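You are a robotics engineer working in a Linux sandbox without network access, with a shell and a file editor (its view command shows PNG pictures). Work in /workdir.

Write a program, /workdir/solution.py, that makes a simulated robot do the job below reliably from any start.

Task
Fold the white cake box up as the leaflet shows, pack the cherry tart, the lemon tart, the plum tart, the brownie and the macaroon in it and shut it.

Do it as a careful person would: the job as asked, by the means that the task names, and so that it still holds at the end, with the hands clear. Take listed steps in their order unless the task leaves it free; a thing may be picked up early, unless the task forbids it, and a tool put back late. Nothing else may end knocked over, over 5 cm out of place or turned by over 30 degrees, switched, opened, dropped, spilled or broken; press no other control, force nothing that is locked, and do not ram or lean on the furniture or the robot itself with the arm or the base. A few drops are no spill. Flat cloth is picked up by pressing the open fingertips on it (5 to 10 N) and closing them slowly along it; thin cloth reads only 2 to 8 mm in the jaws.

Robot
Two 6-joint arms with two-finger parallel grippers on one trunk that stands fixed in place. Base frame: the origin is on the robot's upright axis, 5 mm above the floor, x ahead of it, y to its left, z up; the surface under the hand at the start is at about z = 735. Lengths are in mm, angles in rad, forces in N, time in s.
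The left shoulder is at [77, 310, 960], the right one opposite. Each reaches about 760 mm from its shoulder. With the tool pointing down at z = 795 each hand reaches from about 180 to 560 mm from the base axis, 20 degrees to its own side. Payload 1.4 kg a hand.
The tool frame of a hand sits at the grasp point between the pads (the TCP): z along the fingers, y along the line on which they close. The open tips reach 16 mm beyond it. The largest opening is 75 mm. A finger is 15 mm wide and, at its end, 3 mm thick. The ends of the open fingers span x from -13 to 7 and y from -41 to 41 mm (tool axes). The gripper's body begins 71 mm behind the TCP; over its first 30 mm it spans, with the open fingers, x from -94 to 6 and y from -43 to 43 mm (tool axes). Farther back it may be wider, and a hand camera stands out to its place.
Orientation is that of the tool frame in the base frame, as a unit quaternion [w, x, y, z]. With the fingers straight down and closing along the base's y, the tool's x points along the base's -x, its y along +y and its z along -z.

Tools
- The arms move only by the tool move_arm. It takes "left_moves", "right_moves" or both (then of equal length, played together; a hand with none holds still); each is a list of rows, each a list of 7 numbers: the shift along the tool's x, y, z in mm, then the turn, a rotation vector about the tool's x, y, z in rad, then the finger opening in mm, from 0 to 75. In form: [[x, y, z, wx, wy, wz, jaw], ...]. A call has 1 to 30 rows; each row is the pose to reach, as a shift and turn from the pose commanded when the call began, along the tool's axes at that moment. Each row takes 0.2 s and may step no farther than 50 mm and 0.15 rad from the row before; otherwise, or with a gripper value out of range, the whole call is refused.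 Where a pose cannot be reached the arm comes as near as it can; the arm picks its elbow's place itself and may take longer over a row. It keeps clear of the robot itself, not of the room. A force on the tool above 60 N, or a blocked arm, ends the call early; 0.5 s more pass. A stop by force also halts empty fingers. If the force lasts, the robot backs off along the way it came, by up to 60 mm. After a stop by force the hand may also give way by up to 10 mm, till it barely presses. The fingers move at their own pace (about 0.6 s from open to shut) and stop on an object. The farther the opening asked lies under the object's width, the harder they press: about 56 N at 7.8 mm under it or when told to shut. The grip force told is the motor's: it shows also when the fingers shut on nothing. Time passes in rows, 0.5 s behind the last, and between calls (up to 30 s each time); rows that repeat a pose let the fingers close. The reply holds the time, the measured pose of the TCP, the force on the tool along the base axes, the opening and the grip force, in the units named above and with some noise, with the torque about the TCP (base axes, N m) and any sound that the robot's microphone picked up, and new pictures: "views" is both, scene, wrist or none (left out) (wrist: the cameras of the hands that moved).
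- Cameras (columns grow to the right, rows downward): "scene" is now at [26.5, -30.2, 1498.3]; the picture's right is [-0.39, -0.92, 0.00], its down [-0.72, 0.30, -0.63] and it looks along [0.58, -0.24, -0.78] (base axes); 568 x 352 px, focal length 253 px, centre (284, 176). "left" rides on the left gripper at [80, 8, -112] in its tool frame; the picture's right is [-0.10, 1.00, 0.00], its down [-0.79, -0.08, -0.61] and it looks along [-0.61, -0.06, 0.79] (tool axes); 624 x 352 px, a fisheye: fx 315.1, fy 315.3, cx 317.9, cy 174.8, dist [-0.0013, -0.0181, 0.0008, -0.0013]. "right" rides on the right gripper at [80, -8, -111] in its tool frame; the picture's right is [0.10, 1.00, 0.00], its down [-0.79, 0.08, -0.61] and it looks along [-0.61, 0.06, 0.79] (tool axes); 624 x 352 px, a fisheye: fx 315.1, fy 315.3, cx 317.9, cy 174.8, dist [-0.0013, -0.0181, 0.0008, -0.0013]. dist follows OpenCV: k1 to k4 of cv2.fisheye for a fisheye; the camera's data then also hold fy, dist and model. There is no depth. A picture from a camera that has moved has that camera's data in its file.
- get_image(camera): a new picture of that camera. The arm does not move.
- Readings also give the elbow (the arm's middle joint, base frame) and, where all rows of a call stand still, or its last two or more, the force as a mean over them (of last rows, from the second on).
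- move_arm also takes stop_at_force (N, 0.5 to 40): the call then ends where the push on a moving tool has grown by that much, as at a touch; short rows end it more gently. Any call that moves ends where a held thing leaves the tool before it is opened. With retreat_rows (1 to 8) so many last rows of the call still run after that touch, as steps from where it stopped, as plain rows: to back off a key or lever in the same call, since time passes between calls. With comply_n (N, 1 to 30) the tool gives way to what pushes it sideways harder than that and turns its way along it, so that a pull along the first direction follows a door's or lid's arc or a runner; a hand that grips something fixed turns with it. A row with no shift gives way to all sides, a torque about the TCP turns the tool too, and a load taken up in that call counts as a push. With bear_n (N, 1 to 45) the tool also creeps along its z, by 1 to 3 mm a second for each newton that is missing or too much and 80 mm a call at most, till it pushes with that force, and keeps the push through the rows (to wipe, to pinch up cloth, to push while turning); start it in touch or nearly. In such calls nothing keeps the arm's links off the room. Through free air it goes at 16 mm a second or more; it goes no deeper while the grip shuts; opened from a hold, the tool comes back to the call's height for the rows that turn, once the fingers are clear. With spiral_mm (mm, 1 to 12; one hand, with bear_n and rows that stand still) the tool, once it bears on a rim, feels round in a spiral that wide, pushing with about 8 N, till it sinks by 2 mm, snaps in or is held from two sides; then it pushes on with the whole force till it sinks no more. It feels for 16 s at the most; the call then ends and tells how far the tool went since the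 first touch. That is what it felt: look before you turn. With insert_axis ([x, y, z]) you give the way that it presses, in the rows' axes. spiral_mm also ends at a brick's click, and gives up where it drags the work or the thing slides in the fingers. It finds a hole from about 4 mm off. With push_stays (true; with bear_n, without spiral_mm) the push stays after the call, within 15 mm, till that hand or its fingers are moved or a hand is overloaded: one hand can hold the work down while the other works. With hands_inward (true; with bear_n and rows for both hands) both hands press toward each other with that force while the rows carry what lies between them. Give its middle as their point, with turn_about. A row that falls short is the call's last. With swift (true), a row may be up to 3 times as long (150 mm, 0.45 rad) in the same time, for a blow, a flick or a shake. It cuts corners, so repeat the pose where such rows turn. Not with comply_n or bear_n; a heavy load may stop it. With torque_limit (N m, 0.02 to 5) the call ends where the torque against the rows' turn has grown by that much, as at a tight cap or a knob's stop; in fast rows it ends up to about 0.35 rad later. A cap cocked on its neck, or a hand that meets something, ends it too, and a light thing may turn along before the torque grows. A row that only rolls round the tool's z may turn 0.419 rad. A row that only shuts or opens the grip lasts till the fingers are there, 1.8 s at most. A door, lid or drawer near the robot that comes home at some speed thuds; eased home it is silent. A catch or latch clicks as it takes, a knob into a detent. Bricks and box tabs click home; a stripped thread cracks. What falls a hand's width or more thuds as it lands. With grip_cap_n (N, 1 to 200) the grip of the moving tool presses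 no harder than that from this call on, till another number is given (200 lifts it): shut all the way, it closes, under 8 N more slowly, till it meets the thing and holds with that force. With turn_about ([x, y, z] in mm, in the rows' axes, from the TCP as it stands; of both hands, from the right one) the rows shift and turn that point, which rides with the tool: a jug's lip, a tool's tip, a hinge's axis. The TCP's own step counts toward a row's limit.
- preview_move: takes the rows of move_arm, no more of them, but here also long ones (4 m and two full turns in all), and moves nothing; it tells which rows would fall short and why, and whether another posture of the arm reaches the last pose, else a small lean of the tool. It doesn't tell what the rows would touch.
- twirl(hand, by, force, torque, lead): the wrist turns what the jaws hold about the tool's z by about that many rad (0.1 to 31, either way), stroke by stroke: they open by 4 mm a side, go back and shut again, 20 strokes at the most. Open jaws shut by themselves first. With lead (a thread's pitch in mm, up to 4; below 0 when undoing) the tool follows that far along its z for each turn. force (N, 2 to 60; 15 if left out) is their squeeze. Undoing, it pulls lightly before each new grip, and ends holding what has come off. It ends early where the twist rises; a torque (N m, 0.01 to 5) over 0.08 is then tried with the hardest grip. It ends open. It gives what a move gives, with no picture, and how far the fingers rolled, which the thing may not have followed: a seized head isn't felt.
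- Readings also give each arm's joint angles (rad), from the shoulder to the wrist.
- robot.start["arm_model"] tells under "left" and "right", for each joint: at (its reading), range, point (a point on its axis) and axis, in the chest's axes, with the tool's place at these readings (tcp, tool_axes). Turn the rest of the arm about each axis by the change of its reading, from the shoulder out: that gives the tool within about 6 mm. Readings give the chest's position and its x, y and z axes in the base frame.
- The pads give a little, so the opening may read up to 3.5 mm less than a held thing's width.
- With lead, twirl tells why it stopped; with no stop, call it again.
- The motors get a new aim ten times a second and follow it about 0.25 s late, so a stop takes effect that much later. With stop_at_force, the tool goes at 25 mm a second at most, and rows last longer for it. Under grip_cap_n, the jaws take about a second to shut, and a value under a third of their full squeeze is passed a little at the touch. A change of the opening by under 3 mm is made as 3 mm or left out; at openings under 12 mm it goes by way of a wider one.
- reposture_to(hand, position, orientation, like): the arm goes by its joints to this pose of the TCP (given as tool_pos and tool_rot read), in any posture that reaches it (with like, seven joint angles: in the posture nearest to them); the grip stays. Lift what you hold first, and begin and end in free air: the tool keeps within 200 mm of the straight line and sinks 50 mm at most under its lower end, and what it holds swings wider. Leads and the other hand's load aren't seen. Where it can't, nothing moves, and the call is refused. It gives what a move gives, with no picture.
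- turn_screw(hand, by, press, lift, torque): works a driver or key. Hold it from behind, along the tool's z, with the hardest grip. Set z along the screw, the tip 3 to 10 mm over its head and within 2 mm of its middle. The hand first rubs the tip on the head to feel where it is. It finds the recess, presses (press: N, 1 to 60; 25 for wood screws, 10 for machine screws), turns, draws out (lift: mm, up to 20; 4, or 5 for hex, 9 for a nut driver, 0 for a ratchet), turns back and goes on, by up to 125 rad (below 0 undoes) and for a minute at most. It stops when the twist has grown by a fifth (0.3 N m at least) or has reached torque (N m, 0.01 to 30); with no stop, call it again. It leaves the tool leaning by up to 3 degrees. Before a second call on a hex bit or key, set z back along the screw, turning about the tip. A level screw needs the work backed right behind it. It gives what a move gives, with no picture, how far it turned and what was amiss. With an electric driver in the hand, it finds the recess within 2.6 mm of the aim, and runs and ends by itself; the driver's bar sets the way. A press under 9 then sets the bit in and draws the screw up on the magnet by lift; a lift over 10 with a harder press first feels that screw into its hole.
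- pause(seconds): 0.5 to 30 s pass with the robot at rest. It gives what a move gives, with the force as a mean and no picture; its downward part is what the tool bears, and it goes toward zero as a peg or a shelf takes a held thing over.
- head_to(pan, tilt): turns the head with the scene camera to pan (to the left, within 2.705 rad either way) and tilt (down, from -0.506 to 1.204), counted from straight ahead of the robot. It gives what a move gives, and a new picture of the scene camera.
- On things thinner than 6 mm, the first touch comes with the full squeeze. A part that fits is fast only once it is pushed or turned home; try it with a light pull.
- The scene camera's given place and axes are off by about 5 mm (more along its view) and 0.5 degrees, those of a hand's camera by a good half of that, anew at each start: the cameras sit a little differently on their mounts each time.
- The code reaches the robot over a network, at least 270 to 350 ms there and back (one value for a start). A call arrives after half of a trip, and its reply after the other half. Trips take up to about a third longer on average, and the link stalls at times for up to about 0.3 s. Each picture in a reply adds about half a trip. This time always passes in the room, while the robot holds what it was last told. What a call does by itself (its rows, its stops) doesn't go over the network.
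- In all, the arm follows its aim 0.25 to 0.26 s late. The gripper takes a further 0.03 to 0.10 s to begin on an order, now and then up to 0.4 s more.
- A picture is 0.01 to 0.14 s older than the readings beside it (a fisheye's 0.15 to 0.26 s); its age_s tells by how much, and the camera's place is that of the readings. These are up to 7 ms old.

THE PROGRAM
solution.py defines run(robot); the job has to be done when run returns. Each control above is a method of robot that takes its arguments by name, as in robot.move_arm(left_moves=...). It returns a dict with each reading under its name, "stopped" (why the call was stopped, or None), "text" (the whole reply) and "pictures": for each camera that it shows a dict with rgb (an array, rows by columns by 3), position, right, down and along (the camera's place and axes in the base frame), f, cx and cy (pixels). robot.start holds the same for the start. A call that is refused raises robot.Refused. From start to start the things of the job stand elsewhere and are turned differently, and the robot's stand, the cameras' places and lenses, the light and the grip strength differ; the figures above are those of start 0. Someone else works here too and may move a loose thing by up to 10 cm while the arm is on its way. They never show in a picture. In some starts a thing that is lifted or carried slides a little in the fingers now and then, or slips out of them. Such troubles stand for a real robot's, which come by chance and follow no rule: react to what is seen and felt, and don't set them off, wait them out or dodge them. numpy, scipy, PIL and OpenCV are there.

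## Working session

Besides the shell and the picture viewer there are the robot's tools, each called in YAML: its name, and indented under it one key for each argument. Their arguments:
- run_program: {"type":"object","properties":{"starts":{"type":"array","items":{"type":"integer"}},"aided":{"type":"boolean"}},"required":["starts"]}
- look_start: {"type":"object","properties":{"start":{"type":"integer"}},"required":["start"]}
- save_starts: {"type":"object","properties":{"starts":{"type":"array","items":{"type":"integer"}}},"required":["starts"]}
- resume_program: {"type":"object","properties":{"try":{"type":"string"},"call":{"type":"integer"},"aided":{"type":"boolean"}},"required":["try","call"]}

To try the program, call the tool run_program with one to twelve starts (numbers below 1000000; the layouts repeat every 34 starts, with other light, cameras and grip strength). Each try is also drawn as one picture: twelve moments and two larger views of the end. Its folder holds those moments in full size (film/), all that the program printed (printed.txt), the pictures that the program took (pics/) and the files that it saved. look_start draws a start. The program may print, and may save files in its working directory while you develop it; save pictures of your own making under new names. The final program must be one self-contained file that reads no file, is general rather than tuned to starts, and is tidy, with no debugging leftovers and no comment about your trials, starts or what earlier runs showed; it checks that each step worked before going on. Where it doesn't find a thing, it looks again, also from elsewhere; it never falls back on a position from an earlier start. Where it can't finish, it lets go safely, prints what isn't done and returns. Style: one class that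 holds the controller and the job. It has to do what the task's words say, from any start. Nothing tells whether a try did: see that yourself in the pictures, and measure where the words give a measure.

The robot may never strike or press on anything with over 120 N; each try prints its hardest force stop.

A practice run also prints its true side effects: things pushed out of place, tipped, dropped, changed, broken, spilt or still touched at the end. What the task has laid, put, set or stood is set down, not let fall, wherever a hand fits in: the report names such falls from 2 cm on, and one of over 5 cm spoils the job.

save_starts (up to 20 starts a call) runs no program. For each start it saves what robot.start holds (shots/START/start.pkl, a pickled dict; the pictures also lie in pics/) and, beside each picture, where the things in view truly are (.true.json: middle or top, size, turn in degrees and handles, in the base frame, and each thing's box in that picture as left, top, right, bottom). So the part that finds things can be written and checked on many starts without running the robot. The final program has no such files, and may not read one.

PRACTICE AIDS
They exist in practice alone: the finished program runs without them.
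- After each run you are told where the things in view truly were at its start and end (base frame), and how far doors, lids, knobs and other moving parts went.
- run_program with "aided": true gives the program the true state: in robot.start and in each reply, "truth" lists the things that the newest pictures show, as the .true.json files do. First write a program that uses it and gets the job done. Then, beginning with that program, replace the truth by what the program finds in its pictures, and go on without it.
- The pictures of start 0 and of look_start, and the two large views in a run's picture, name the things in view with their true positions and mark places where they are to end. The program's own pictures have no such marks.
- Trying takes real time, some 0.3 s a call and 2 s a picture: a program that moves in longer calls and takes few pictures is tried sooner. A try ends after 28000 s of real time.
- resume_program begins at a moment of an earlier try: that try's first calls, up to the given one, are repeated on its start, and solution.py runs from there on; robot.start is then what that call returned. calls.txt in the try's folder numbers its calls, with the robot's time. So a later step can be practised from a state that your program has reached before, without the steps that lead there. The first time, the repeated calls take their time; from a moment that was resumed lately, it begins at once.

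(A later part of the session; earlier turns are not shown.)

```bash
cd /workdir && cut -c1-220 dev/exp1.py | head -24; for r in 003 004 005 006 007; do echo "-- $r"; cut -c1-130 runs/${r}_start2/printed.txt | head -7; done
```

```text
def exp(s):
    h='right'; name='sideL'
    at=partial(s.astride,s.crease(name),Stance(h,1,0,-12),27)
    s.move(right=[at(0,75,press=8),at(0,75,3),at(0,75,20)],speed=90,hold=1)
    for flip,pitch,grip,press in ((1,-12,7,24),(1,-12,13,24),(1,-12,22,24),(1,0,7,24),(1,0,13,24),(1,0,22,24),(1,12,7,24),(1,12,13,24),(1,12,22,24),(1,-5,13,24),(1,5,13,24)):
        at=partial(s.astride,s.crease(name),Stance(h,flip,0,pitch),27); tilt=-3
        if s.ease(h,at(0,75,20))<-50: s.say('skip',pitch); continue
        s.see(s.move(right=[at(0,75,40)],speed=90,hold=2,views='wrist',grip=200)); at=partial(s.astride,s.crease(name),Stance(h,flip,0,pitch),27)
        s.move(right=[at(tilt,75,5),at(tilt,75,-1)._replace(speed=30),at(tilt,75,press=press)],speed=100,hold=1)
        tilt=s.balance(h,at,tilt); out=[f"rest {s.truth['sideL']['now']}"]
        def rep(r): out.append(f"{s.truth['sideL']['now']:.1f} w{r['right_gripper_width']:.1f} g{r['right_grasp_force']:.0f}")
        rep(s.move(right=[at(tilt,68,press=press)._replace(jaw=56.)]*4+[at(4,67,press=press)._replace(jaw=56.)],speed=45,grip=grip,views='wrist'))
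        for i in range(2): rep(s.move(right=[s.goal[h]],views='wrist'))
        s.say(flip,pitch,grip,press,f'{tilt:.1f}',' | '.join(out))
        s.move(right=[at(0,75,press=press),at(0,75,press=8),at(0,75,3),at(0,75,20)],speed=90,hold=1)
-- 003
['Refused', 'start']
{'name': 'white cake box', 'centre': [365.0, -83.0, 747.0], 'size': [193.0, 173.0, 3.0], 'yaw': -158.0, 'tilt': 0, 'foot_top_z': [
{'name': 'cherry tart', 'centre': [521.0, 304.0, 768.0], 'size': [46.0, 46.0, 22.0], 'yaw': 77.0, 'tilt': 0, 'foot_top_z': [757.0,
{'name': 'white cake box inside', 'top': [366.0, -84.0, 748.0], 'size': [166.0, 136.0], 'yaw': -158.0}
{'name': 'lemon tart', 'centre': [502.0, 226.0, 768.0], 'size': [46.0, 46.0, 22.0], 'yaw': 114.0, 'tilt': 0, 'foot_top_z': [757.0,
{'name': 'plum tart', 'centre': [484.0, 148.0, 768.0], 'size': [46.0, 46.0, 22.0], 'yaw': 151.0, 'tilt': 0, 'foot_top_z': [757.0, 
{'name': 'brownie', 'centre': [440.0, 286.0, 769.0], 'size': [40.0, 40.0, 24.0], 'yaw': 85.0, 'tilt': 0, 'foot_top_z': [757.0, 781
-- 004
 t=2.1 left cmd [ 250.  480. 1000.] err [-1.8  0.9 -0.8] [-0.   0.1  0. ] F [-2.7, -2.3, -2.3] w 74.9 None
 t=5.0 right cmd [ 630.  -10. 1010.] err [-79.4   0.1 -13.9] [ 0.4 11.1  0.2] F [-0.2, 0.1, -1.6] w 74.9 None
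 t=7.3 right cmd [ 630. -110. 1010.] err [-76.6  -2.1 -13.1] [-0.  10.7 -0.3] F [5.5, 3.1, 1.9] w 74.9 None
 t=9.6 right cmd [ 630. -210. 1010.] err [-77.5  -3.1 -18.5] [-0.1 11.4 -0.3] F [5.5, 2.4, 1.7] w 74.9 None
 t=11.9 right cmd [ 630. -300. 1010.] err [-75.8  -2.9 -18. ] [ 0.  11.5 -0.4] F [4.8, -0.7, 0.5] w 74.9 None
 t=15.3 right cmd [610. -10. 930.] err [-92.9  -2.   -1.9] [ 0.6 10.2  0.5] F [-4.4, -3.9, -0.3] w 74.9 None
 t=17.6 right cmd [ 610. -110.  930.] err [-90.6  -2.7 -10.2] [-0.2 11.  -0.4] F [3.8, 1.9, 0.6] w 74.9 None
-- 005
-- 006
   fit [326.6 330.3] box [365.  -82.9 745.5] -158.1
   fit [256.1 257.9] box [364.7 -83.  745.5] -158.3
   fit [230. 233.] box [364.7 -82.9 745.5] -158.3
   fit [256.5 268.9] box [364.6 -82.9 745.5] -158.3
  3 hover: goal [ 45. -55.  25.] is [ 41.6 -55.6  24.2] F [ 0.9 -1.6  0.5]  box[365, -83, 747] y-158 t0
  4 press: goal [ 45. -55.  10.] is [ 46.  -56.8   8.9] F [-1.7 -0.4  1.2]  box[365, -83, 747] y-158 t0
  5 press: goal [ 45. -55.   6.] is [ 43.9 -52.5   6.4] F [ 2.6 -5.7  2.5]  box[365, -83, 747] y-158 t0
-- 007
   fit [326.6 330.3] box [365.  -82.9 745.5] -158.1
   fit [370.1 373.4] box [364.8 -82.9 745.5] -158.4
   fit [244.3 255.1] box [364.7 -82.8 745.5] -158.3
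  3 press: goal [-30. -55. -22.] is [-28.2 -58.4   3.3] F [ 1.4 -5.2 16.3]  box[365, -83, 747] y-158 t0
Traceback (most recent call last):
  File "solution.py", line 537, in run
    try: exp(s)
```

```bash
cd /workdir && cat > dev/e_x.py <<'E'
def exp(s):
  h='right'
  for name,st in (('wingL',Stance(h,-1,0,0)),('flap',None)):
    if st is None: st=s.flap_stance(name)[1]; s.say(short(st)); s.hover(h,lambda:s.astride(s.crease(name),st,35,0,75,60))
    for P,tilt,cap,fin in ((24,-3.5,25,-6),(24,-3.5,200,-7),(35,-3.5,35,-9),(35,-3.5,200,-10),(44,-3.5,200,-12)):
        s.loosen(**{name:(0,.1)}); fr=s.crease(name); b0=np.array(s.truth['lid']['centre'])
        def at(t,jaw,z=0,P=0,f=0): return s.fingertip(fr,st,(-38,CARD+z),t,75,(f,-P),-40)._replace(jaw=jaw)
        M=lambda r:int((inverse(fr)[:3,:3]@r[h+'_moment']*10).round()[0])
        r=s.move(right=[at(0,75,10),at(tilt,75,5),at(tilt,75,-1)._replace(speed=30),at(tilt,75,0,P)],hold=1); out=[f'M{M(r)}']
        r=s.move(right=[at(tilt,52,0,P,fin)],hold=6,grip=7,views='wrist'); w=r[h+'_gripper_width']; out+=[f"w{w} g{r[h+'_grasp_force']} M{M(r)}"]
        for k,t in enumerate(np.arange(-2.5,14,1.8)):
            r=s.move(right=[at(t,w-8-k if cap<100 else w-5-3.1*(k//2),0,P,fin)],hold=0,views='wrist',grip=cap,speed=45)
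            out.append(f"{s.truth[name]['now']:.1f}/{r[h+'_grasp_force']:.0f}/{r[h+'_gripper_width']:.0f}/{M(r)}")
            if r[h+'_grasp_force']<1: break
        s.see(s.move(right=[at(t,75,0,P)]*3+[at(0,75,0,8),at(0,75,3),at(0,75,60)],hold=2,grip=200,views='both'))
        s.say(P,cap,fin,*out,'rest',s.truth[name]['now'],s.truth['lid']['centre']-b0)
        if s.truth[name]['now']>2: break
E
dev/mk.sh dev/e_x.py runs/090_start31 253
```

```text
(no output)
```

resume_program:
  try: "090_start31"
  call: 253
  aided: true

```text
start 31: the program ran to its end; ended at 1012 s after 25 calls; force stops 0; side effects: none; picture: runs/092_start31/film.png
truly, at the start (base frame, mm): white cake box middle [410.0, -6.0, 733.0], turned -164.0 degrees; cherry tart middle [317.0, 404.0, 754.0], turned 107.0 degrees; white cake box inside top [411.0, -7.0, 734.0], turned -164.0 degrees; lemon tart middle [339.0, 327.0, 754.0], turned 144.0 degrees; plum tart middle [361.0, 250.0, 754.0], turned -179.0 degrees; brownie middle [255.0, 349.0, 755.0], turned 115.0 degrees; macaroon middle [280.0, 262.0, 756.0], turned 107.0 degrees; white cake box right front ear middle [268.0, 67.0, 733.0], turned to 0.0 degrees (shut 90.0, open 0.0); white cake box right side middle [297.0, -38.0, 733.0], turned to 0.0 degrees (shut 90.0, open 0.0); white cake box front wall middle [381.0, 97.0, 733.0], turned to -0.0 degrees (shut 90.0, open 0.0); white cake box wall top middle [374.0, 120.0, 733.0], turned to -0.0 degrees (shut 90.0, open 0.0); white cake box inner wall middle [368.0, 143.0, 733.0], turned to 0.0 degrees (shut 90.0, open 0.0); white cake box right back ear middle [327.0, -140.0, 733.0], turned to 0.0 degrees (shut 90.0, open 0.0); cooling board middle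 [304.0, 316.0, 737.0], turned -163.0 degrees; white cake box back wall middle [440.0, -109.0, 733.0], turned to -0.0 degrees (shut 90.0, open 0.0); white cake box left front ear middle [493.0, 131.0, 733.0], turned to 0.0 degrees (shut 90.0, open 0.0)
truly, at the end (base frame, mm): white cake box middle [507.0, 40.0, 733.0], turned 150.0 degrees; cherry tart middle [317.0, 404.0, 754.0], turned 107.0 degrees; white cake box inside top [506.0, 39.0, 734.0], turned 150.0 degrees; lemon tart middle [339.0, 327.0, 754.0], turned 144.0 degrees; plum tart middle [361.0, 250.0, 754.0], turned -179.0 degrees; brownie middle [255.0, 349.0, 755.0], turned 115.0 degrees; macaroon middle [280.0, 262.0, 756.0], turned 107.0 degrees; white cake box lid flap middle [354.0, -225.0, 736.0], turned to 11.4 degrees (shut 90.0, open 0.0); white cake box lid middle [402.0, -141.0, 733.0], turned to 0.0 degrees (shut 90.0, open 0.0); white cake box right lid wing middle [321.0, -97.0, 748.0], turned to 90.1 degrees (shut 90.0, open 0.0); white cake box left lid wing middle [494.0, -197.0, 735.0], turned to 7.7 degrees (shut 90.0, open 0.0); white cake box back wall middle [453.0, -52.0, 733.0], turned to -0.0 degrees (shut 90.0, open 0.0); white cake box right back ear middle [401.0, 4.0, 753.0], turned to 88.0 degrees (shut 90.0, open 0.0); white cake box left back ear middle [529.0, -69.0, 754.0], turned to 87.5 degrees (shut 90.0, open 0.0); cooling board middle [304.0, 316.0, 737.0], turned -163.0 degrees; white cake box right side middle [423.0, 89.0, 753.0], turned to 89.4 degrees (shut 90.0, open 0.0)
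truly, parts that move: white cake box right front ear turns from 90 (shut) to 0 (open) degrees: 0 at the start, 0 to 0 on the way, 0 at the end; white cake box right side turns from 90 (shut) to 0 (open) degrees: 0 at the start, 0 to 89.4 on the way, 89.4 at the end; white cake box front wall turns from 90 (shut) to 0 (open) degrees: -0 at the start, -0 to -0 on the way, -0 at the end; white cake box wall top turns from 90 (shut) to 0 (open) degrees: -0 at the start, -0 to -0 on the way, -0 at the end; white cake box inner wall turns from 90 (shut) to 0 (open) degrees: 0 at the start, 0 to 0 on the way, 0 at the end; white cake box right back ear turns from 90 (shut) to 0 (open) degrees: 0 at the start, 0 to 88 on the way, 88 at the end; white cake box back wall turns from 90 (shut) to 0 (open) degrees: -0 at the start, -0.1 to -0 on the way, -0 at the end; white cake box left front ear turns from 90 (shut) to 0 (open) degrees: 0 at the start, 0 to 0 on the way, 0 at the end
```

```bash
cd /workdir && cut -c1-250 runs/092_start31/notes.txt | grep -v ' see '
```

```text
264 24 25 -6 M4 w66.0 g20.8 M-3 0.9/21/66/-5 3.0/21/66/-7 7.8/22/66/-6 11.7/22/65/-7 16.2/21/65/-6 20.5/22/64/-6 23.9/22/64/-4 7.7/0/53/-3 rest 7.7 [ 5. -2.  0.]
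264 r-1/0/12
278 24 25 -6 M-2 w71.8 g5.1 M2 0.1/20/67/-8 2.8/17/67/-14 6.0/21/67/-13 10.5/21/67/-13 14.1/22/66/-12 18.0/22/66/-11 22.3/22/66/-10 25.7/21/65/-10 28.8/15/59/-9 31.6/14/57/-8 rest 11.4 [-1. -1.  0.]
278 END t 1012 cpu 2
```

```bash
cd /workdir && cat > dev/e_x.py <<'E'
def exp(s):
  h='right'; name='wingL'; st=Stance(h,-1,0,0)
  for P,fin in product((18,24,35),(0,-6)):
    out=[]
    for tilt,cap in product((-2.5,-4.5),(13,18,25,32)):
        s.loosen(**{name:(0,.1)}); fr=s.crease(name)
        def at(t,jaw,z=0,P=0,f=0): return s.fingertip(fr,st,(-38,CARD+z),t,75,(f,-P),-40)._replace(jaw=jaw)
        M=lambda r:int((inverse(fr)[:3,:3]@r[h+'_moment']*10).round()[0])
        r=s.move(right=[at(0,75,10),at(tilt,75,5),at(tilt,75,-1)._replace(speed=30),at(tilt,75,0,P),at(tilt,75,0,P,fin),at(tilt,57,0,P,fin)],hold=5,grip=cap)
        o=f"M{M(r)}w{r[h+'_gripper_width']:.0f}g{r[h+'_grasp_force']:.0f}"
        r=s.move(right=[at(3.2,57,0,P,fin)],hold=0,views='wrist',speed=45)
        out.append(o+(f"={s.truth[name]['now']:.0f}" if r[h+'_grasp_force']>2 else 'x'))
        s.see(s.move(right=[at(3,75,0,P)]*3+[at(0,75,0,8),at(0,75,3),at(0,75,60)],hold=2,grip=200,views='wrist'))
    s.say(P,fin,*out,'rest',s.truth[name]['now'],s.truth['lid']['centre'][:2])
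E
dev/mk.sh dev/e_x.py runs/090_start31 253
```

```text
(no output)
```

resume_program:
  try: "090_start31"
  call: 253
  aided: true

```text
start 31: the program ran to its end; ended at 1179 s after 60 calls; force stops 0; side effects: none; picture: runs/093_start31/film.png
truly, at the start (base frame, mm): white cake box middle [410.0, -6.0, 733.0], turned -164.0 degrees; cherry tart middle [317.0, 404.0, 754.0], turned 107.0 degrees; white cake box inside top [411.0, -7.0, 734.0], turned -164.0 degrees; lemon tart middle [339.0, 327.0, 754.0], turned 144.0 degrees; plum tart middle [361.0, 250.0, 754.0], turned -179.0 degrees; brownie middle [255.0, 349.0, 755.0], turned 115.0 degrees; macaroon middle [280.0, 262.0, 756.0], turned 107.0 degrees; white cake box right front ear middle [268.0, 67.0, 733.0], turned to 0.0 degrees (shut 90.0, open 0.0); white cake box right side middle [297.0, -38.0, 733.0], turned to 0.0 degrees (shut 90.0, open 0.0); white cake box front wall middle [381.0, 97.0, 733.0], turned to -0.0 degrees (shut 90.0, open 0.0); white cake box wall top middle [374.0, 120.0, 733.0], turned to -0.0 degrees (shut 90.0, open 0.0); white cake box inner wall middle [368.0, 143.0, 733.0], turned to 0.0 degrees (shut 90.0, open 0.0); white cake box right back ear middle [327.0, -140.0, 733.0], turned to 0.0 degrees (shut 90.0, open 0.0); cooling board middle [304.0, 316.0, 737.0], turned -163.0 degrees; white cake box back wall middle [440.0, -109.0, 733.0], turned to -0.0 degrees (shut 90.0, open 0.0); white cake box left front ear middle [493.0, 131.0, 733.0], turned to 0.0 degrees (shut 90.0, open 0.0)
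truly, at the end (base frame, mm): white cake box middle [539.0, 28.0, 733.0], turned 155.0 degrees; cherry tart middle [317.0, 404.0, 754.0], turned 107.0 degrees; white cake box inside top [538.0, 27.0, 734.0], turned 155.0 degrees; lemon tart middle [339.0, 327.0, 754.0], turned 144.0 degrees; plum tart middle [361.0, 250.0, 754.0], turned -179.0 degrees; brownie middle [255.0, 349.0, 755.0], turned 115.0 degrees; macaroon middle [280.0, 262.0, 756.0], turned 107.0 degrees; white cake box left lid wing middle [549.0, -209.0, 733.0], turned to 0.6 degrees (shut 90.0, open 0.0); white cake box lid middle [452.0, -162.0, 733.0], turned to 0.0 degrees (shut 90.0, open 0.0); white cake box left back ear middle [571.0, -79.0, 754.0], turned to 87.4 degrees (shut 90.0, open 0.0); white cake box lid flap middle [411.0, -251.0, 733.0], turned to 0.2 degrees (shut 90.0, open 0.0); white cake box back wall middle [494.0, -69.0, 733.0], turned to -0.0 degrees (shut 90.0, open 0.0); white cake box right lid wing middle [367.0, -126.0, 748.0], turned to 89.9 degrees (shut 90.0, open 0.0); white cake box right back ear middle [437.0, -18.0, 753.0], turned to 87.9 degrees (shut 90.0, open 0.0); white cake box left side middle [627.0, -12.0, 753.0], turned to 88.4 degrees (shut 90.0, open 0.0); white cake box right side middle [451.0, 69.0, 753.0], turned to 89.4 degrees (shut 90.0, open 0.0)
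truly, parts that move: white cake box right front ear turns from 90 (shut) to 0 (open) degrees: 0 at the start, 0 to 0 on the way, 0 at the end; white cake box right side turns from 90 (shut) to 0 (open) degrees: 0 at the start, 0 to 89.4 on the way, 89.4 at the end; white cake box front wall turns from 90 (shut) to 0 (open) degrees: -0 at the start, -0 to -0 on the way, -0 at the end; white cake box wall top turns from 90 (shut) to 0 (open) degrees: -0 at the start, -0 to -0 on the way, -0 at the end; white cake box inner wall turns from 90 (shut) to 0 (open) degrees: 0 at the start, 0 to 0 on the way, 0 at the end; white cake box right back ear turns from 90 (shut) to 0 (open) degrees: 0 at the start, 0 to 88 on the way, 87.9 at the end; white cake box back wall turns from 90 (shut) to 0 (open) degrees: -0 at the start, -0.1 to -0 on the way, -0 at the end; white cake box left front ear turns from 90 (shut) to 0 (open) degrees: 0 at the start, 0 to 0 on the way, 0 at the end
```

```bash
cd /workdir && cut -c1-250 runs/093_start31/notes.txt | grep -v ' see '
```

```text
277 18 0 M-4w68g13=10 M-5w65g15=11 M-5w59g11x M-5w60g15=11 M0w64g9x M-1w58g6x M3w57g2x M-1w58g3x rest 1.5 [424.0, -152.0]
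301 18 -6 M1w67g10=12 M-3w64g16=11 M-3w59g12=12 M-2w59g13=11 M5w58g3x M4w58g0x M7w57g1x M6w58g2x rest 1.5 [438.0, -155.0]
313 EXC Trouble('the right arm cannot reach a pose') ['move:438', 'aims:423']
313 END t 1178 cpu 3
```

```bash
cd /workdir && cat > dev/e_x.py <<'E'
def exp(s):
  h='right'; name='wingL'; st=Stance(h,-1,0,0); fr0=s.crease(name)
  for P,fin in product((30,24,18),(0,-5)):
    out=[]
    for tilt,cap in product((-1.5,-2.5,-3.5),(13,20)):
        s.loosen(**{name:(0,.1)}); fr=s.crease(name)
        def at(t,jaw,z=0,P=0,f=0): return s.fingertip(fr,st,(-38,CARD+z),t,75,(f,-P),-40)._replace(jaw=jaw)
        M=lambda r:int((inverse(fr)[:3,:3]@r[h+'_moment']*10).round()[0])
        def T(): T=inverse(fr)@s.tool(h); return np.degrees(np.arctan2(T[1,2],-T[2,2]))
        r=s.move(right=[at(0,75,10),at(tilt,75,5),at(tilt,75,-1)._replace(speed=30),at(tilt,75,0,P),at(tilt,75,0,P,fin),at(tilt,57,0,P,fin)],hold=5,grip=cap)
        o=f"{T():.1f}M{M(r)}w{r[h+'_gripper_width']:.0f}g{r[h+'_grasp_force']:.0f}"
        r=s.move(right=[at(0,54,0,P,fin),at(4,51,0,P,fin)],hold=0,views='wrist',speed=45)
        out.append(o+(f"={s.truth[name]['now']:.0f}" if r[h+'_grasp_force']>2 else 'x'))
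        d=(inverse(fr0)@fr)[1,3]+8
        s.see(s.move(right=[at(3,75,0,P)]*3+[at(3,75,0,14,-np.clip(3+d*.25,0,7))]*4*int(d>5)+[at(0,75,0,8),at(0,75,3),at(0,75,60)],hold=2,grip=200,views='wrist'))
    s.say(P,fin,*out,'rest',s.truth[name]['now'],round(d))
E
dev/mk.sh dev/e_x.py runs/090_start31 253
```

```text
(no output)
```

resume_program:
  try: "090_start31"
  call: 253
  aided: true

```text
start 31: the program ran to its end; ended at 1481 s after 108 calls; force stops 0; side effects: none; picture: runs/094_start31/film.png
truly, at the start (base frame, mm): white cake box middle [410.0, -6.0, 733.0], turned -164.0 degrees; cherry tart middle [317.0, 404.0, 754.0], turned 107.0 degrees; white cake box inside top [411.0, -7.0, 734.0], turned -164.0 degrees; lemon tart middle [339.0, 327.0, 754.0], turned 144.0 degrees; plum tart middle [361.0, 250.0, 754.0], turned -179.0 degrees; brownie middle [255.0, 349.0, 755.0], turned 115.0 degrees; macaroon middle [280.0, 262.0, 756.0], turned 107.0 degrees; white cake box right front ear middle [268.0, 67.0, 733.0], turned to 0.0 degrees (shut 90.0, open 0.0); white cake box right side middle [297.0, -38.0, 733.0], turned to 0.0 degrees (shut 90.0, open 0.0); white cake box front wall middle [381.0, 97.0, 733.0], turned to -0.0 degrees (shut 90.0, open 0.0); white cake box wall top middle [374.0, 120.0, 733.0], turned to -0.0 degrees (shut 90.0, open 0.0); white cake box inner wall middle [368.0, 143.0, 733.0], turned to 0.0 degrees (shut 90.0, open 0.0); white cake box right back ear middle [327.0, -140.0, 733.0], turned to 0.0 degrees (shut 90.0, open 0.0); cooling board middle [304.0, 316.0, 737.0], turned -163.0 degrees; white cake box back wall middle [440.0, -109.0, 733.0], turned to -0.0 degrees (shut 90.0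, open 0.0); white cake box left front ear middle [493.0, 131.0, 733.0], turned to 0.0 degrees (shut 90.0, open 0.0)
truly, at the end (base frame, mm): white cake box middle [520.0, 58.0, 733.0], turned 151.0 degrees; cherry tart middle [317.0, 404.0, 754.0], turned 107.0 degrees; white cake box inside top [519.0, 57.0, 734.0], turned 151.0 degrees; lemon tart middle [339.0, 327.0, 754.0], turned 144.0 degrees; plum tart middle [361.0, 250.0, 754.0], turned -179.0 degrees; brownie middle [255.0, 349.0, 755.0], turned 115.0 degrees; macaroon middle [280.0, 262.0, 756.0], turned 107.0 degrees; white cake box left lid wing middle [510.0, -179.0, 733.0], turned to 0.1 degrees (shut 90.0, open 0.0); white cake box lid middle [418.0, -125.0, 733.0], turned to 0.0 degrees (shut 90.0, open 0.0); white cake box left back ear middle [543.0, -51.0, 754.0], turned to 87.4 degrees (shut 90.0, open 0.0); white cake box lid flap middle [370.0, -210.0, 733.0], turned to 0.2 degrees (shut 90.0, open 0.0); white cake box back wall middle [467.0, -35.0, 733.0], turned to -0.0 degrees (shut 90.0, open 0.0); white cake box right lid wing middle [336.0, -82.0, 748.0], turned to 89.9 degrees (shut 90.0, open 0.0); white cake box right back ear middle [415.0, 21.0, 753.0], turned to 87.9 degrees (shut 90.0, open 0.0); white cake box left side middle [604.0, 11.0, 753.0], turned to 88.4 degrees (shut 90.0, open 0.0); white cake box right side middle [435.0, 105.0, 753.0], turned to 89.3 degrees (shut 90.0, open 0.0)
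truly, parts that move: white cake box right front ear turns from 90 (shut) to 0 (open) degrees: 0 at the start, 0 to 0 on the way, 0 at the end; white cake box right side turns from 90 (shut) to 0 (open) degrees: 0 at the start, 0 to 89.4 on the way, 89.3 at the end; white cake box front wall turns from 90 (shut) to 0 (open) degrees: -0 at the start, -0 to -0 on the way, -0 at the end; white cake box wall top turns from 90 (shut) to 0 (open) degrees: -0 at the start, -0 to -0 on the way, -0 at the end; white cake box inner wall turns from 90 (shut) to 0 (open) degrees: 0 at the start, 0 to 0 on the way, 0 at the end; white cake box right back ear turns from 90 (shut) to 0 (open) degrees: 0 at the start, 0 to 88 on the way, 87.9 at the end; white cake box back wall turns from 90 (shut) to 0 (open) degrees: -0 at the start, -0.1 to -0 on the way, -0 at the end; white cake box left front ear turns from 90 (shut) to 0 (open) degrees: 0 at the start, 0 to 0 on the way, 0 at the end
```

```bash
cd /workdir && cut -c1-250 runs/094_start31/notes.txt | grep -v ' see '
```

```text
271 30 0 -2.3M-9w68g15x -1.9M-9w66g16x -2.1M-6w67g11x -2.3M-8w65g16x -2.4M-7w64g11x -2.3M-4w65g16x rest 0.2 15
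289 30 -5 -3.1M-4w68g15=13 -3.2M-7w66g16=14 -3.2M-5w66g14=13 -3.2M-2w66g16=14 -3.1M-2w63g9x -3.2M-2w64g16=14 rest 0.2 16
307 24 0 -1.9M-9w69g15=11 -1.8M-6w67g16x -2.2M-2w64g10x -2.1M-2w66g16x -2.1M-4w66g13x -2.0M-7w63g17x rest 0.1 18
325 24 -5 -2.5M-6w67g14=12 -2.5M-6w66g17=14 -2.4M-5w68g14=13 -2.7M0w65g16=14 -2.8M4w64g9=12 -2.6M-2w63g16=14 rest 0.1 14
343 18 0 -2.1M-4w66g13x -1.9M-4w65g16=12 -2.2M-2w64g9x -2.1M-5w66g16x -2.2M-2w64g8x -2.1M-4w58g9x rest 0.1 16
361 18 -5 -2.3M-5w68g14=12 -2.4M-3w66g17=13 -2.6M0w66g8=12 -2.6M-3w63g16=15 -2.7M1w59g9x -2.5M-2w62g15=14 rest 0.1 10
361 END t 1481 cpu 6
```

```bash
cd /workdir && python3 - <<'E'
p='dev/p4_fold.py'; t=open(p).read()
t=t.replace('''    def astride(self, frame, stance, inset, tilt, jaw, height=0., press=0.):
        """The inner fingertip on the card inside a crease, the outer one beyond it."""
        return self.fingertip(frame, stance, (-inset - 2.5, CARD + height), tilt, jaw, (0, -press), -jaw / 2 - 2.5)''','''    def astride(self, frame, stance, inset, tilt, jaw, height=0., press=0., draw=0.):
        """The inner fingertip on the card inside a crease, the outer one beyond it. The hand draws inward with a share of its press."""
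        return self.fingertip(frame, stance, (-inset - 2.5, CARD + height), tilt, jaw, (-draw * press, -press), -jaw / 2 - 2.5)''')
old=t[t.index("    def catch_edge(self"):t.index("    def unbend(self, hand, at, height):")]
new='''    def catch_edge(self, hand, pressing, tilt, width, grip):
        """Closes the pressing jaws on a flat flap's edge, anew with another tilt if only one fingertip bore. Returns the tilt."""
        axis = unit(gap(pressing(0, 75).pose, pressing(10, 75).pose)[3:])
        for _ in range(4):
            way = pressing(tilt, 75)
            self.move(**{hand: [way] * 3 + [way._replace(jaw=width - 11)]}, hold=5, grip=grip)
            if self.reading[hand + '_gripper_width'] > width - 8:
                break
            tilt += 1.2 * np.sign(self.reading[hand + '_moment'] @ axis + .45)
        return tilt

    def bend(self, name, stance, target, misses=0):
        """One stroke on a flap, which stays held. Returns the angle planned and the maker of the waypoints.

        A low flap is lifted by friction on its edge, so the hand draws it inward and pinches harder, the more so after misses.
        The top of the front wall is pinched gently, or the crease next to it would bend in its stead.
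        """
        def plan():
            length, start, extent, height = self.profile(name)
            inset = min(48. if name == 'front' else 36., 68 - extent)
            path = self.stroke(length, inset, max(0., start), target + start - self.angle(name))
            at = partial(self.astride, self.crease(name), stance, inset)
            return path, at, at(0, 75, max(height + 20, 58))

        def pressing(*posture):
            ways = [at(*posture, press=press, draw=DRAW * low) for press in np.arange(PRESS, PRESS + 1 + low * min(4 + 3 * misses, 10), 2)]
            return next((way for way in ways[::-1] if self.off_trunk(hand, way) > 2), ways[0])

        hand, low = stance.hand, self.angle(name) < {'top': FLAT, 'front': -90}.get(name, 18)
        grip = (11 if name == 'top' else 23 if low else 13) * 1.18 ** misses
        if np.linalg.norm(gap(self.goal[hand].pose, plan()[2].pose) * [1, 1, .3, 100, 100, 100]) > 25:
            self.hover(hand, lambda: plan()[2])
        path, at, above = plan()
        tilt = -2.5 - misses % 3 * .7 if low else path[0][0] / 2
        ways = [above, at(tilt, 75, 5), at(tilt, 75, -1)._replace(speed=30), at(tilt, 75, press=PRESS)]
        ways = [way._replace(speed=way.speed or 100) for way in ways]
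        if low:
            self.move(**{hand: ways})
            tilt, ways = self.catch_edge(hand, pressing, tilt, path[0][1], grip), []
        _, last_jaw, last_angle = path[-1]
        reached = last_angle - path[0][2] + self.angle(name)
        through = reached > target - 3
        for step, jaw, angle in [(tilt, *path[0][1:])] * (1 if low else 5) + path[1:]:
            pinch = jaw - (15 if low else 9) * (angle < last_angle - 5 or not through)
            ways.append(pressing(step, jaw)._replace(jaw=float(np.clip(pinch, last_jaw * through, 75))))
        self.move(**{hand: ways}, speed=45, hold=8 if through else 1, grip=grip)
        return reached, at

'''
t=t.replace(old,new)
old=t[t.index("        for count in range(7):\n"):t.index("        if self.angle(name) < enough:\n            raise Trouble('a flap springs")]
new='''        misses = 0
        for _ in range(12):
            before = self.angle(name)
            if before >= enough or misses > 3:
                break
            reached, at = self.bend(name, stance, target, misses + self.failures * (before < FLAT))
            reply = self.unbend(stance.hand, at, 90 if name == 'front' else 65)
            self.loosen(**{name: (max(before, SET * (min(reached, 145) - FLEX)), 8)})
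            self.see(reply, name, highest=self.angle(name) + 16)
            misses = (misses + 1) * (self.angle(name) < max(before + 2, FLAT))
'''
t=t.replace(old,new)
t=t.replace('''self.astride(frame, stance, 24, -6, 75, press=PRESS), at(TILT, 18, press=PRESS),
                    at(TILT, 60, press=PRESS), at(0, 75, 75)]
            return self.room(stance.hand, ways, points)''','''self.astride(frame, stance, 22, -4, 75, press=PRESS), at(TILT, 18, press=PRESS),
                    at(TILT, 60, press=PRESS, draw=DRAW * (name != 'front')), at(0, 75, 75)]
            least = self.room(stance.hand, ways, points)
            return least + 12 * (least > 8 and not stance.pitch)''')
open(p,'w').write(t)
p='dev/p0_head.py'; t=open(p).read()
t=t.replace('''# A stroke presses this hard (N) and rolls this far. A crease keeps the share SET of what it was bent beyond
# FLEX. A flap counts as flat below FLAT, and its edge slides on a finger beyond STEEP (degrees).
PRESS, TILT, SET, FLEX, FLAT, STEEP = 24., 32.,''','''# A stroke presses this hard (N), draws with this share of that and rolls this far. A crease keeps the share SET of what
# it was bent beyond FLEX. A flap counts as flat below FLAT, and its edge slides on a finger beyond STEEP (degrees).
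PRESS, DRAW, TILT, SET, FLEX, FLAT, STEEP = 24., .24, 32.,''')
open(p,'w').write(t)
p='dev/p2_see.py'; t=open(p).read()
t=t.replace("def scan(self, views, x, name):","def scan(self, views, x, name, highest):").replace("np.arange(0., 111, 2), key=merit","np.arange(0., highest, 2), key=merit")
t=t.replace("def settle(self, views, x, changed, **guess):","def settle(self, views, x, changed, highest, **guess):").replace("self.scan(views, x, name)","self.scan(views, x, name, highest)")
t=t.replace('''def see(self, reply, *changed):
        """Updates the filter from a reply's pictures, after the named creases have changed."""''','''def see(self, reply, *changed, highest=111.):
        """Updates the filter from a reply's pictures, after the named creases have changed to angles up to the highest."""''')
t=t.replace("x, P, tally = max((self.settle(views, x, changed, **guess) for guess in guesses), key=lambda fit: fit[2].sum(1) @ [1, -.4])","fits = (self.settle(views, x, changed, highest, **guess) for guess in guesses)\n        x, P, tally = max(fits, key=lambda fit: fit[2].sum(1) @ [1, -.4])")
open(p,'w').write(t)
p='dev/dbg.py'; t=open(p).read()
t=t.replace("def see(s,reply,*changed):","def see(s,reply,*changed,**kw):").replace("super().see(reply,*changed)","super().see(reply,*changed,**kw)")
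t=t.replace("""    def catch_edge(s,h,at,jaw,press):
        t=super().catch_edge(h,at,jaw,press); s.say(f"  catch t{t:.1f} P{press:.0f} w""","""    def catch_edge(s,h,at,t,*a):
        if FAKE(s): s.move(**{h:[at(t,75)]}); return t
        t=super().catch_edge(h,at,t,*a); s.say(f"  catch t{t:.1f} P{-s.goal[h].push[2]:.0f} w""")
open(p,'w').write(t)
E
dev/mk.sh && W=300 dev/fk.sh 29 23; dev/nt.sh 090_19 112 147 | cut -c1-175
```

```text
== 29:  35 SLIDE [ 477.4 -215.2 169.4] -> [ 400. -275. 177.]; 83 SLIDE [ 400. -275. 177.] -> [ 490. -250. 169.];111 SLIDE [ 490. -250. 169.] -> [415. -75. 185.];131 SLIDE [415. -75. 185.] -> [ 415. -175. 201.];148 SLIDE [ 415. -175. 201.] -> [415. -75. 185.];210 END t 820 cpu 71;
== 23:  13 SLIDE [ 482.3 -277. 166. ] -> [ 430. -200. 177.]; 57 SLIDE [ 430. -200. 177.] -> [ 460. -300. 201.]; 88 SLIDE [ 460. -300. 201.] -> [ 475. -200. 177.];115 SLIDE [ 475. -200. 177.] -> [ 445. -125. 185.];134 SLIDE [ 445. -125. 185.] -> [ 445. -150. 201.];151 SLIDE [ 445. -150. 201.] -> [ 445. -125
113 see 0.65 
113 ROLL THE INNER WALL OVER AND LOCK ITS TABS (r+1/50/12 l+1/-45/24) room 13 cpu 26
115 bend front plan 84 jaw 51 w 52 g 1.9
116 see 0.67 front=97 top=56 moved [-5. -5.3 -0. ] ERR front 97/80 ERR fearL 93/87
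116 [[34, 97], [69, 45]] -56 F [-1. 1. 1.] w 60.0 g 0.1 [80, 62, 1, 92, 87, 75, 80] [464.0, -147.0, 745.0] 0 tab -55.1/71.1
117 [[-63, 40], [-19, -4]] -45 F [3. -1. 13.] w 59.8 g 0.1 [91, 80, 7, 116, 108, 86, 87] [452.0, -167.0, 745.0] 0 tab -37.5/45.3
118 [[-63, 40], [-19, -4]] -45 F [4. -1. 13.] w 59.5 g 0.1 [85, 87, 6, 109, 99, 87, 87] [455.0, -168.0, 745.0] 0 tab -41.7/44.9
119 !! stopped in row 15 (left hand): the force on the tool passed its limit at 60 roll_down
119 FAIL a move ended early (stopped in row 15 (left hand): the force on the tool passed its limit at 60 N (the reading ['double_wall:1355', 'roll_down:1310', 'move:465']
126 see 0.79 front=55 inner=45 moved [-10.9 -24.3 12. ] ERR top 56/66 ERR fearR 84/78 ERR fearL 94/82
126 ROLL THE INNER WALL OVER AND LOCK ITS TABS (r+1/-50/22 l+1/45/12) room 10 cpu 1
127 see 0.80 ERR top 57/66 ERR fearR 84/78
128 bend front plan 84 jaw 62 w 62 g 0.1
129 see 0.55 front=100 top=33 moved [-5.8 -11.9 -0.5] ERR front 100/82
129 [[40, 94], [75, 43]] -56 F [-2. 2. 2.] w 59.8 g 0.0 [82, 54, 34, 96, '-', 78, 80] [448.0, -183.0, 745.0] 0 tab -46.1/54.1
130 [[-49, 38], [-4, -4]] -43 F [1. 6. 20.] w 58.9 g 0.1 [82, 62, 41, 88, '-', 83, 83] [445.0, -187.0, 745.0] 0 tab -45.1/42.5
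131 [[-49, 38], [-4, -4]] -43 F [-1. 7. 20.] w 58.6 g 0.1 [83, 62, 41, 88, '-', 83, 83] [445.0, -187.0, 745.0] 0 tab -44.3/41.8
132 [[-25, -4], [-1, -12]] -19 F [2. 5. 30.] w 23.4 g 6.7 [88, 94, 65, 89, '-', 89, 89] [444.0, -187.0, 745.0] 0 tab -64.7/4.0
133 !! stopped in row 6 (left hand): the held thing left the tool; the commanded p roll_down
134 [[-30, 7], [-6, -1]] -19 F [-3. 3. 9.] w 22.9 g 5.4 [88, 93, 66, 89, '-', 89, 89] [446.0, -188.0, 746.0] 0 tab -64.8/4.0
137 [[-7, 12], [4, 11]] -1 F [-1. 1. -0.] w 9.0 g 41.3 [90, 72, 108, 90, '-', 88, 88] [448.0, -179.0, 750.0] 0 tab -80.2/3.1
138 [[-6, 8], [5, 8]] 2 F [-1. 3. 2.] w 9.4 g 6.2 [90, 76, 104, 90, '-', 88, 88] [448.0, -177.0, 746.0] 0 tab -80.2/2.6
139 [[-5, 5], [6, 5]] 2 F [3. -4. 15.] w 9.4 g 5.2 [90, 77, 103, 90, '-', 88, 88] [448.0, -177.0, 745.0] 0 tab -80.2/2.5
140 [[2, -6], [14, -5]] 3 F [-3. 5. 27.] w 9.6 g 5.8 [90, 79, 101, 90, '-', 88, 88] [448.0, -177.0, 745.0] 0 tab -80.1/2.3
141 see 0.47 front=78 inner=7 moved [29.6 -31.9 0.1] ERR box[20.9 -36.1 -53.2] -2.1 t2 ERR front 78/90 ERR inner 7/101
141 [[18, 61], [60, 63]] 2 F [0. 1. -1.] w 40.3 g 0.1 [90, 79, 101, 90, '-', 88, 88] [451.0, -188.0, 800.0] 2 tab -80.2/2.3
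141 FAIL the tabs did not click home ['double_wall:1358']
145 !! heard: click, click look_again
146 see 0.58 front=38 inner=30 moved [-34. 163.4 -46.9] ERR box[-0.1 -13.6 -6.1] -2.0 t4 ERR front 38/89 ERR inner 30/98
146 FAIL there is no clear way for the right hand ['make_room:2003', 'make_room:1566', 'drag:2007', 'drag:1526', 'hover:1043', 'travel:596', 'route:591']
```

```bash
cd /workdir && dev/nt.sh 090_29 145 155 | cut -c1-140 | sed 's/\.0\b//g'; dev/nt.sh 090_31 163 176 | cut -c1-140| sed 's/\.0\b//g'; rm -f /tmp/*.png; python3 dev/ov.py 2 0.9 090_19:ls:116
```

```text
146 bend front plan 84 jaw 55 w 56 g 0
147 see 0.86 front=79 top=71 ERR fearR 93/87
147 [[29, 96], [64, 44]] -56 F [-3. 0. 2.] w 60.1 g 0.1 [78, 67, 3, 87, 89, 80, 78] [480, -218, 743] 0 tab -54.4/67.8
148 [[-56, 40], [-11, -3]] -44 F [2. 4. 19.] w 59.1 g 0 [88, 87, 6, 103, 110, 88, 88] [482, -226, 743] 0 tab -39.8/42.7
149 [[-55, 40], [-11, -3]] -44 F [2. 6. 19.] w 59 g 0 [83, 91, 6, 98, 105, 88, 89] [481, -228, 743] 0 tab -43.1/42.6
150 [[-33, -3], [-10, -11]] -20 F [0. 4. 31.] w 21.8 g 1.9 [88, 87, 75, 89, 89, 89, 89] [482, -228, 743] 0 tab -66.9/4
151 [[-35, 10], [-12, 1]] -21 F [-3. 1. 11.] w 21.8 g 2.4 [88, 87, 75, 89, 89, 89, 89] [481, -229, 743] 0 tab -66.9/4
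153 [[-8, 14], [3, 14]] -2 F [-0. 0. -0.] w 8.5 g 51.9 [90, 71, 109, 90, 90, 88, 88] [487, -218, 747] 2 tab -80.2/3.2
154 !! heard: click, click squeeze_home
154 [[-7, 12], [5, 12]] 1 F [2. -1. 2.] w 9.5 g 5.7 [90, 80, 100, 90, 90, 88, 88] [486, -215, 743] 0 tab -80.2/2.2
155 see 0.91 front=90 inner=110 moved [9.3 -1.6 -0.1] ERR inner 110/98
155 [[-24, 67], [18, 67]] 0 F [5. -5. 0.] w 39.5 g 0.1 [89, 81, 98, 90, 90, 88, 88] [489, -219, 743] 0 tab -79/2.2
155 FOLD THE RIGHT WING IN r+1/25/0 room 22 cpu 0
163 bend front plan 84 jaw 55 w 55 g 0
164 see 0.67 front=78 top=65 
164 [[28, 93], [63, 42]] -56 F [-3. 1. 1.] w 60 g 0.1 [79, 63, 3, 90, 92, 77, 75] [422, -100, 733] 0 tab -54.4/69.9
165 [[-50, 39], [-5, -4]] -43 F [3. 5. 18.] w 59.9 g 0.1 [87, 87, 7, 106, 112, 88, 88] [420, -105, 733] 0 tab -40.1/42.4
166 [[-50, 39], [-5, -3]] -43 F [2. 5. 19.] w 59.9 g 0 [86, 88, 7, 103, 110, 88, 88] [420, -106, 733] 0 tab -41.3/42.4
167 !! stopped in row 21 (left hand): the held thing left the tool; the commanded roll_down
168 [[-25, -7], [-1, -14]] -17 F [3. 0. 32.] w 22.2 g 0 [88, 80, 81, 89, 89, 88, 88] [419, -108, 733] 0 tab -66.6/5
169 [[-28, 4], [-4, -3]] -18 F [-0. 2. 13.] w 22.6 g 0 [88, 81, 79, 89, 89, 88, 88] [419, -108, 733] 0 tab -66.2/5
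172 [[-10, 4], [1, 3]] -1 F [1. -1. 0.] w 8.4 g 55.8 [90, 72, 108, 90, 90, 88, 88] [418, -104, 734] 1 tab -80.3/3.1
173 [[-8, 2], [4, 3]] 2 F [5. -7. 4.] w 9.6 g 6.2 [90, 78, 103, 90, 90, 88, 88] [417, -101, 733] 0 tab -80.2/2.5
174 [[-7, -1], [6, 0]] 2 F [-5. 6. 15.] w 9.7 g 5.4 [90, 80, 101, 90, 90, 88, 88] [417, -101, 733] 0 tab -80.2/2.3
175 !! heard: click, click squeeze_home
175 [[-4, -9], [8, -8]] 3 F [-2. 2. 28.] w 9.7 g 5.4 [90, 80, 100, 90, 90, 88, 88] [417, -101, 733] 0 tab -80.2/2.2
176 see 0.87 front=90 inner=110 moved [-3.7 -4. -0.6] ERR inner 110/98
176 [[-15, 56], [28, 57]] 2 F [-5. 8. 0.] w 40.4 g 0.1 [89, 81, 98, 90, 90, 88, 88] [417, -105, 733] 0 tab -78.9/2.2
176 FOLD THE RIGHT WING IN r-1/-25/22 room 8 cpu 0
```

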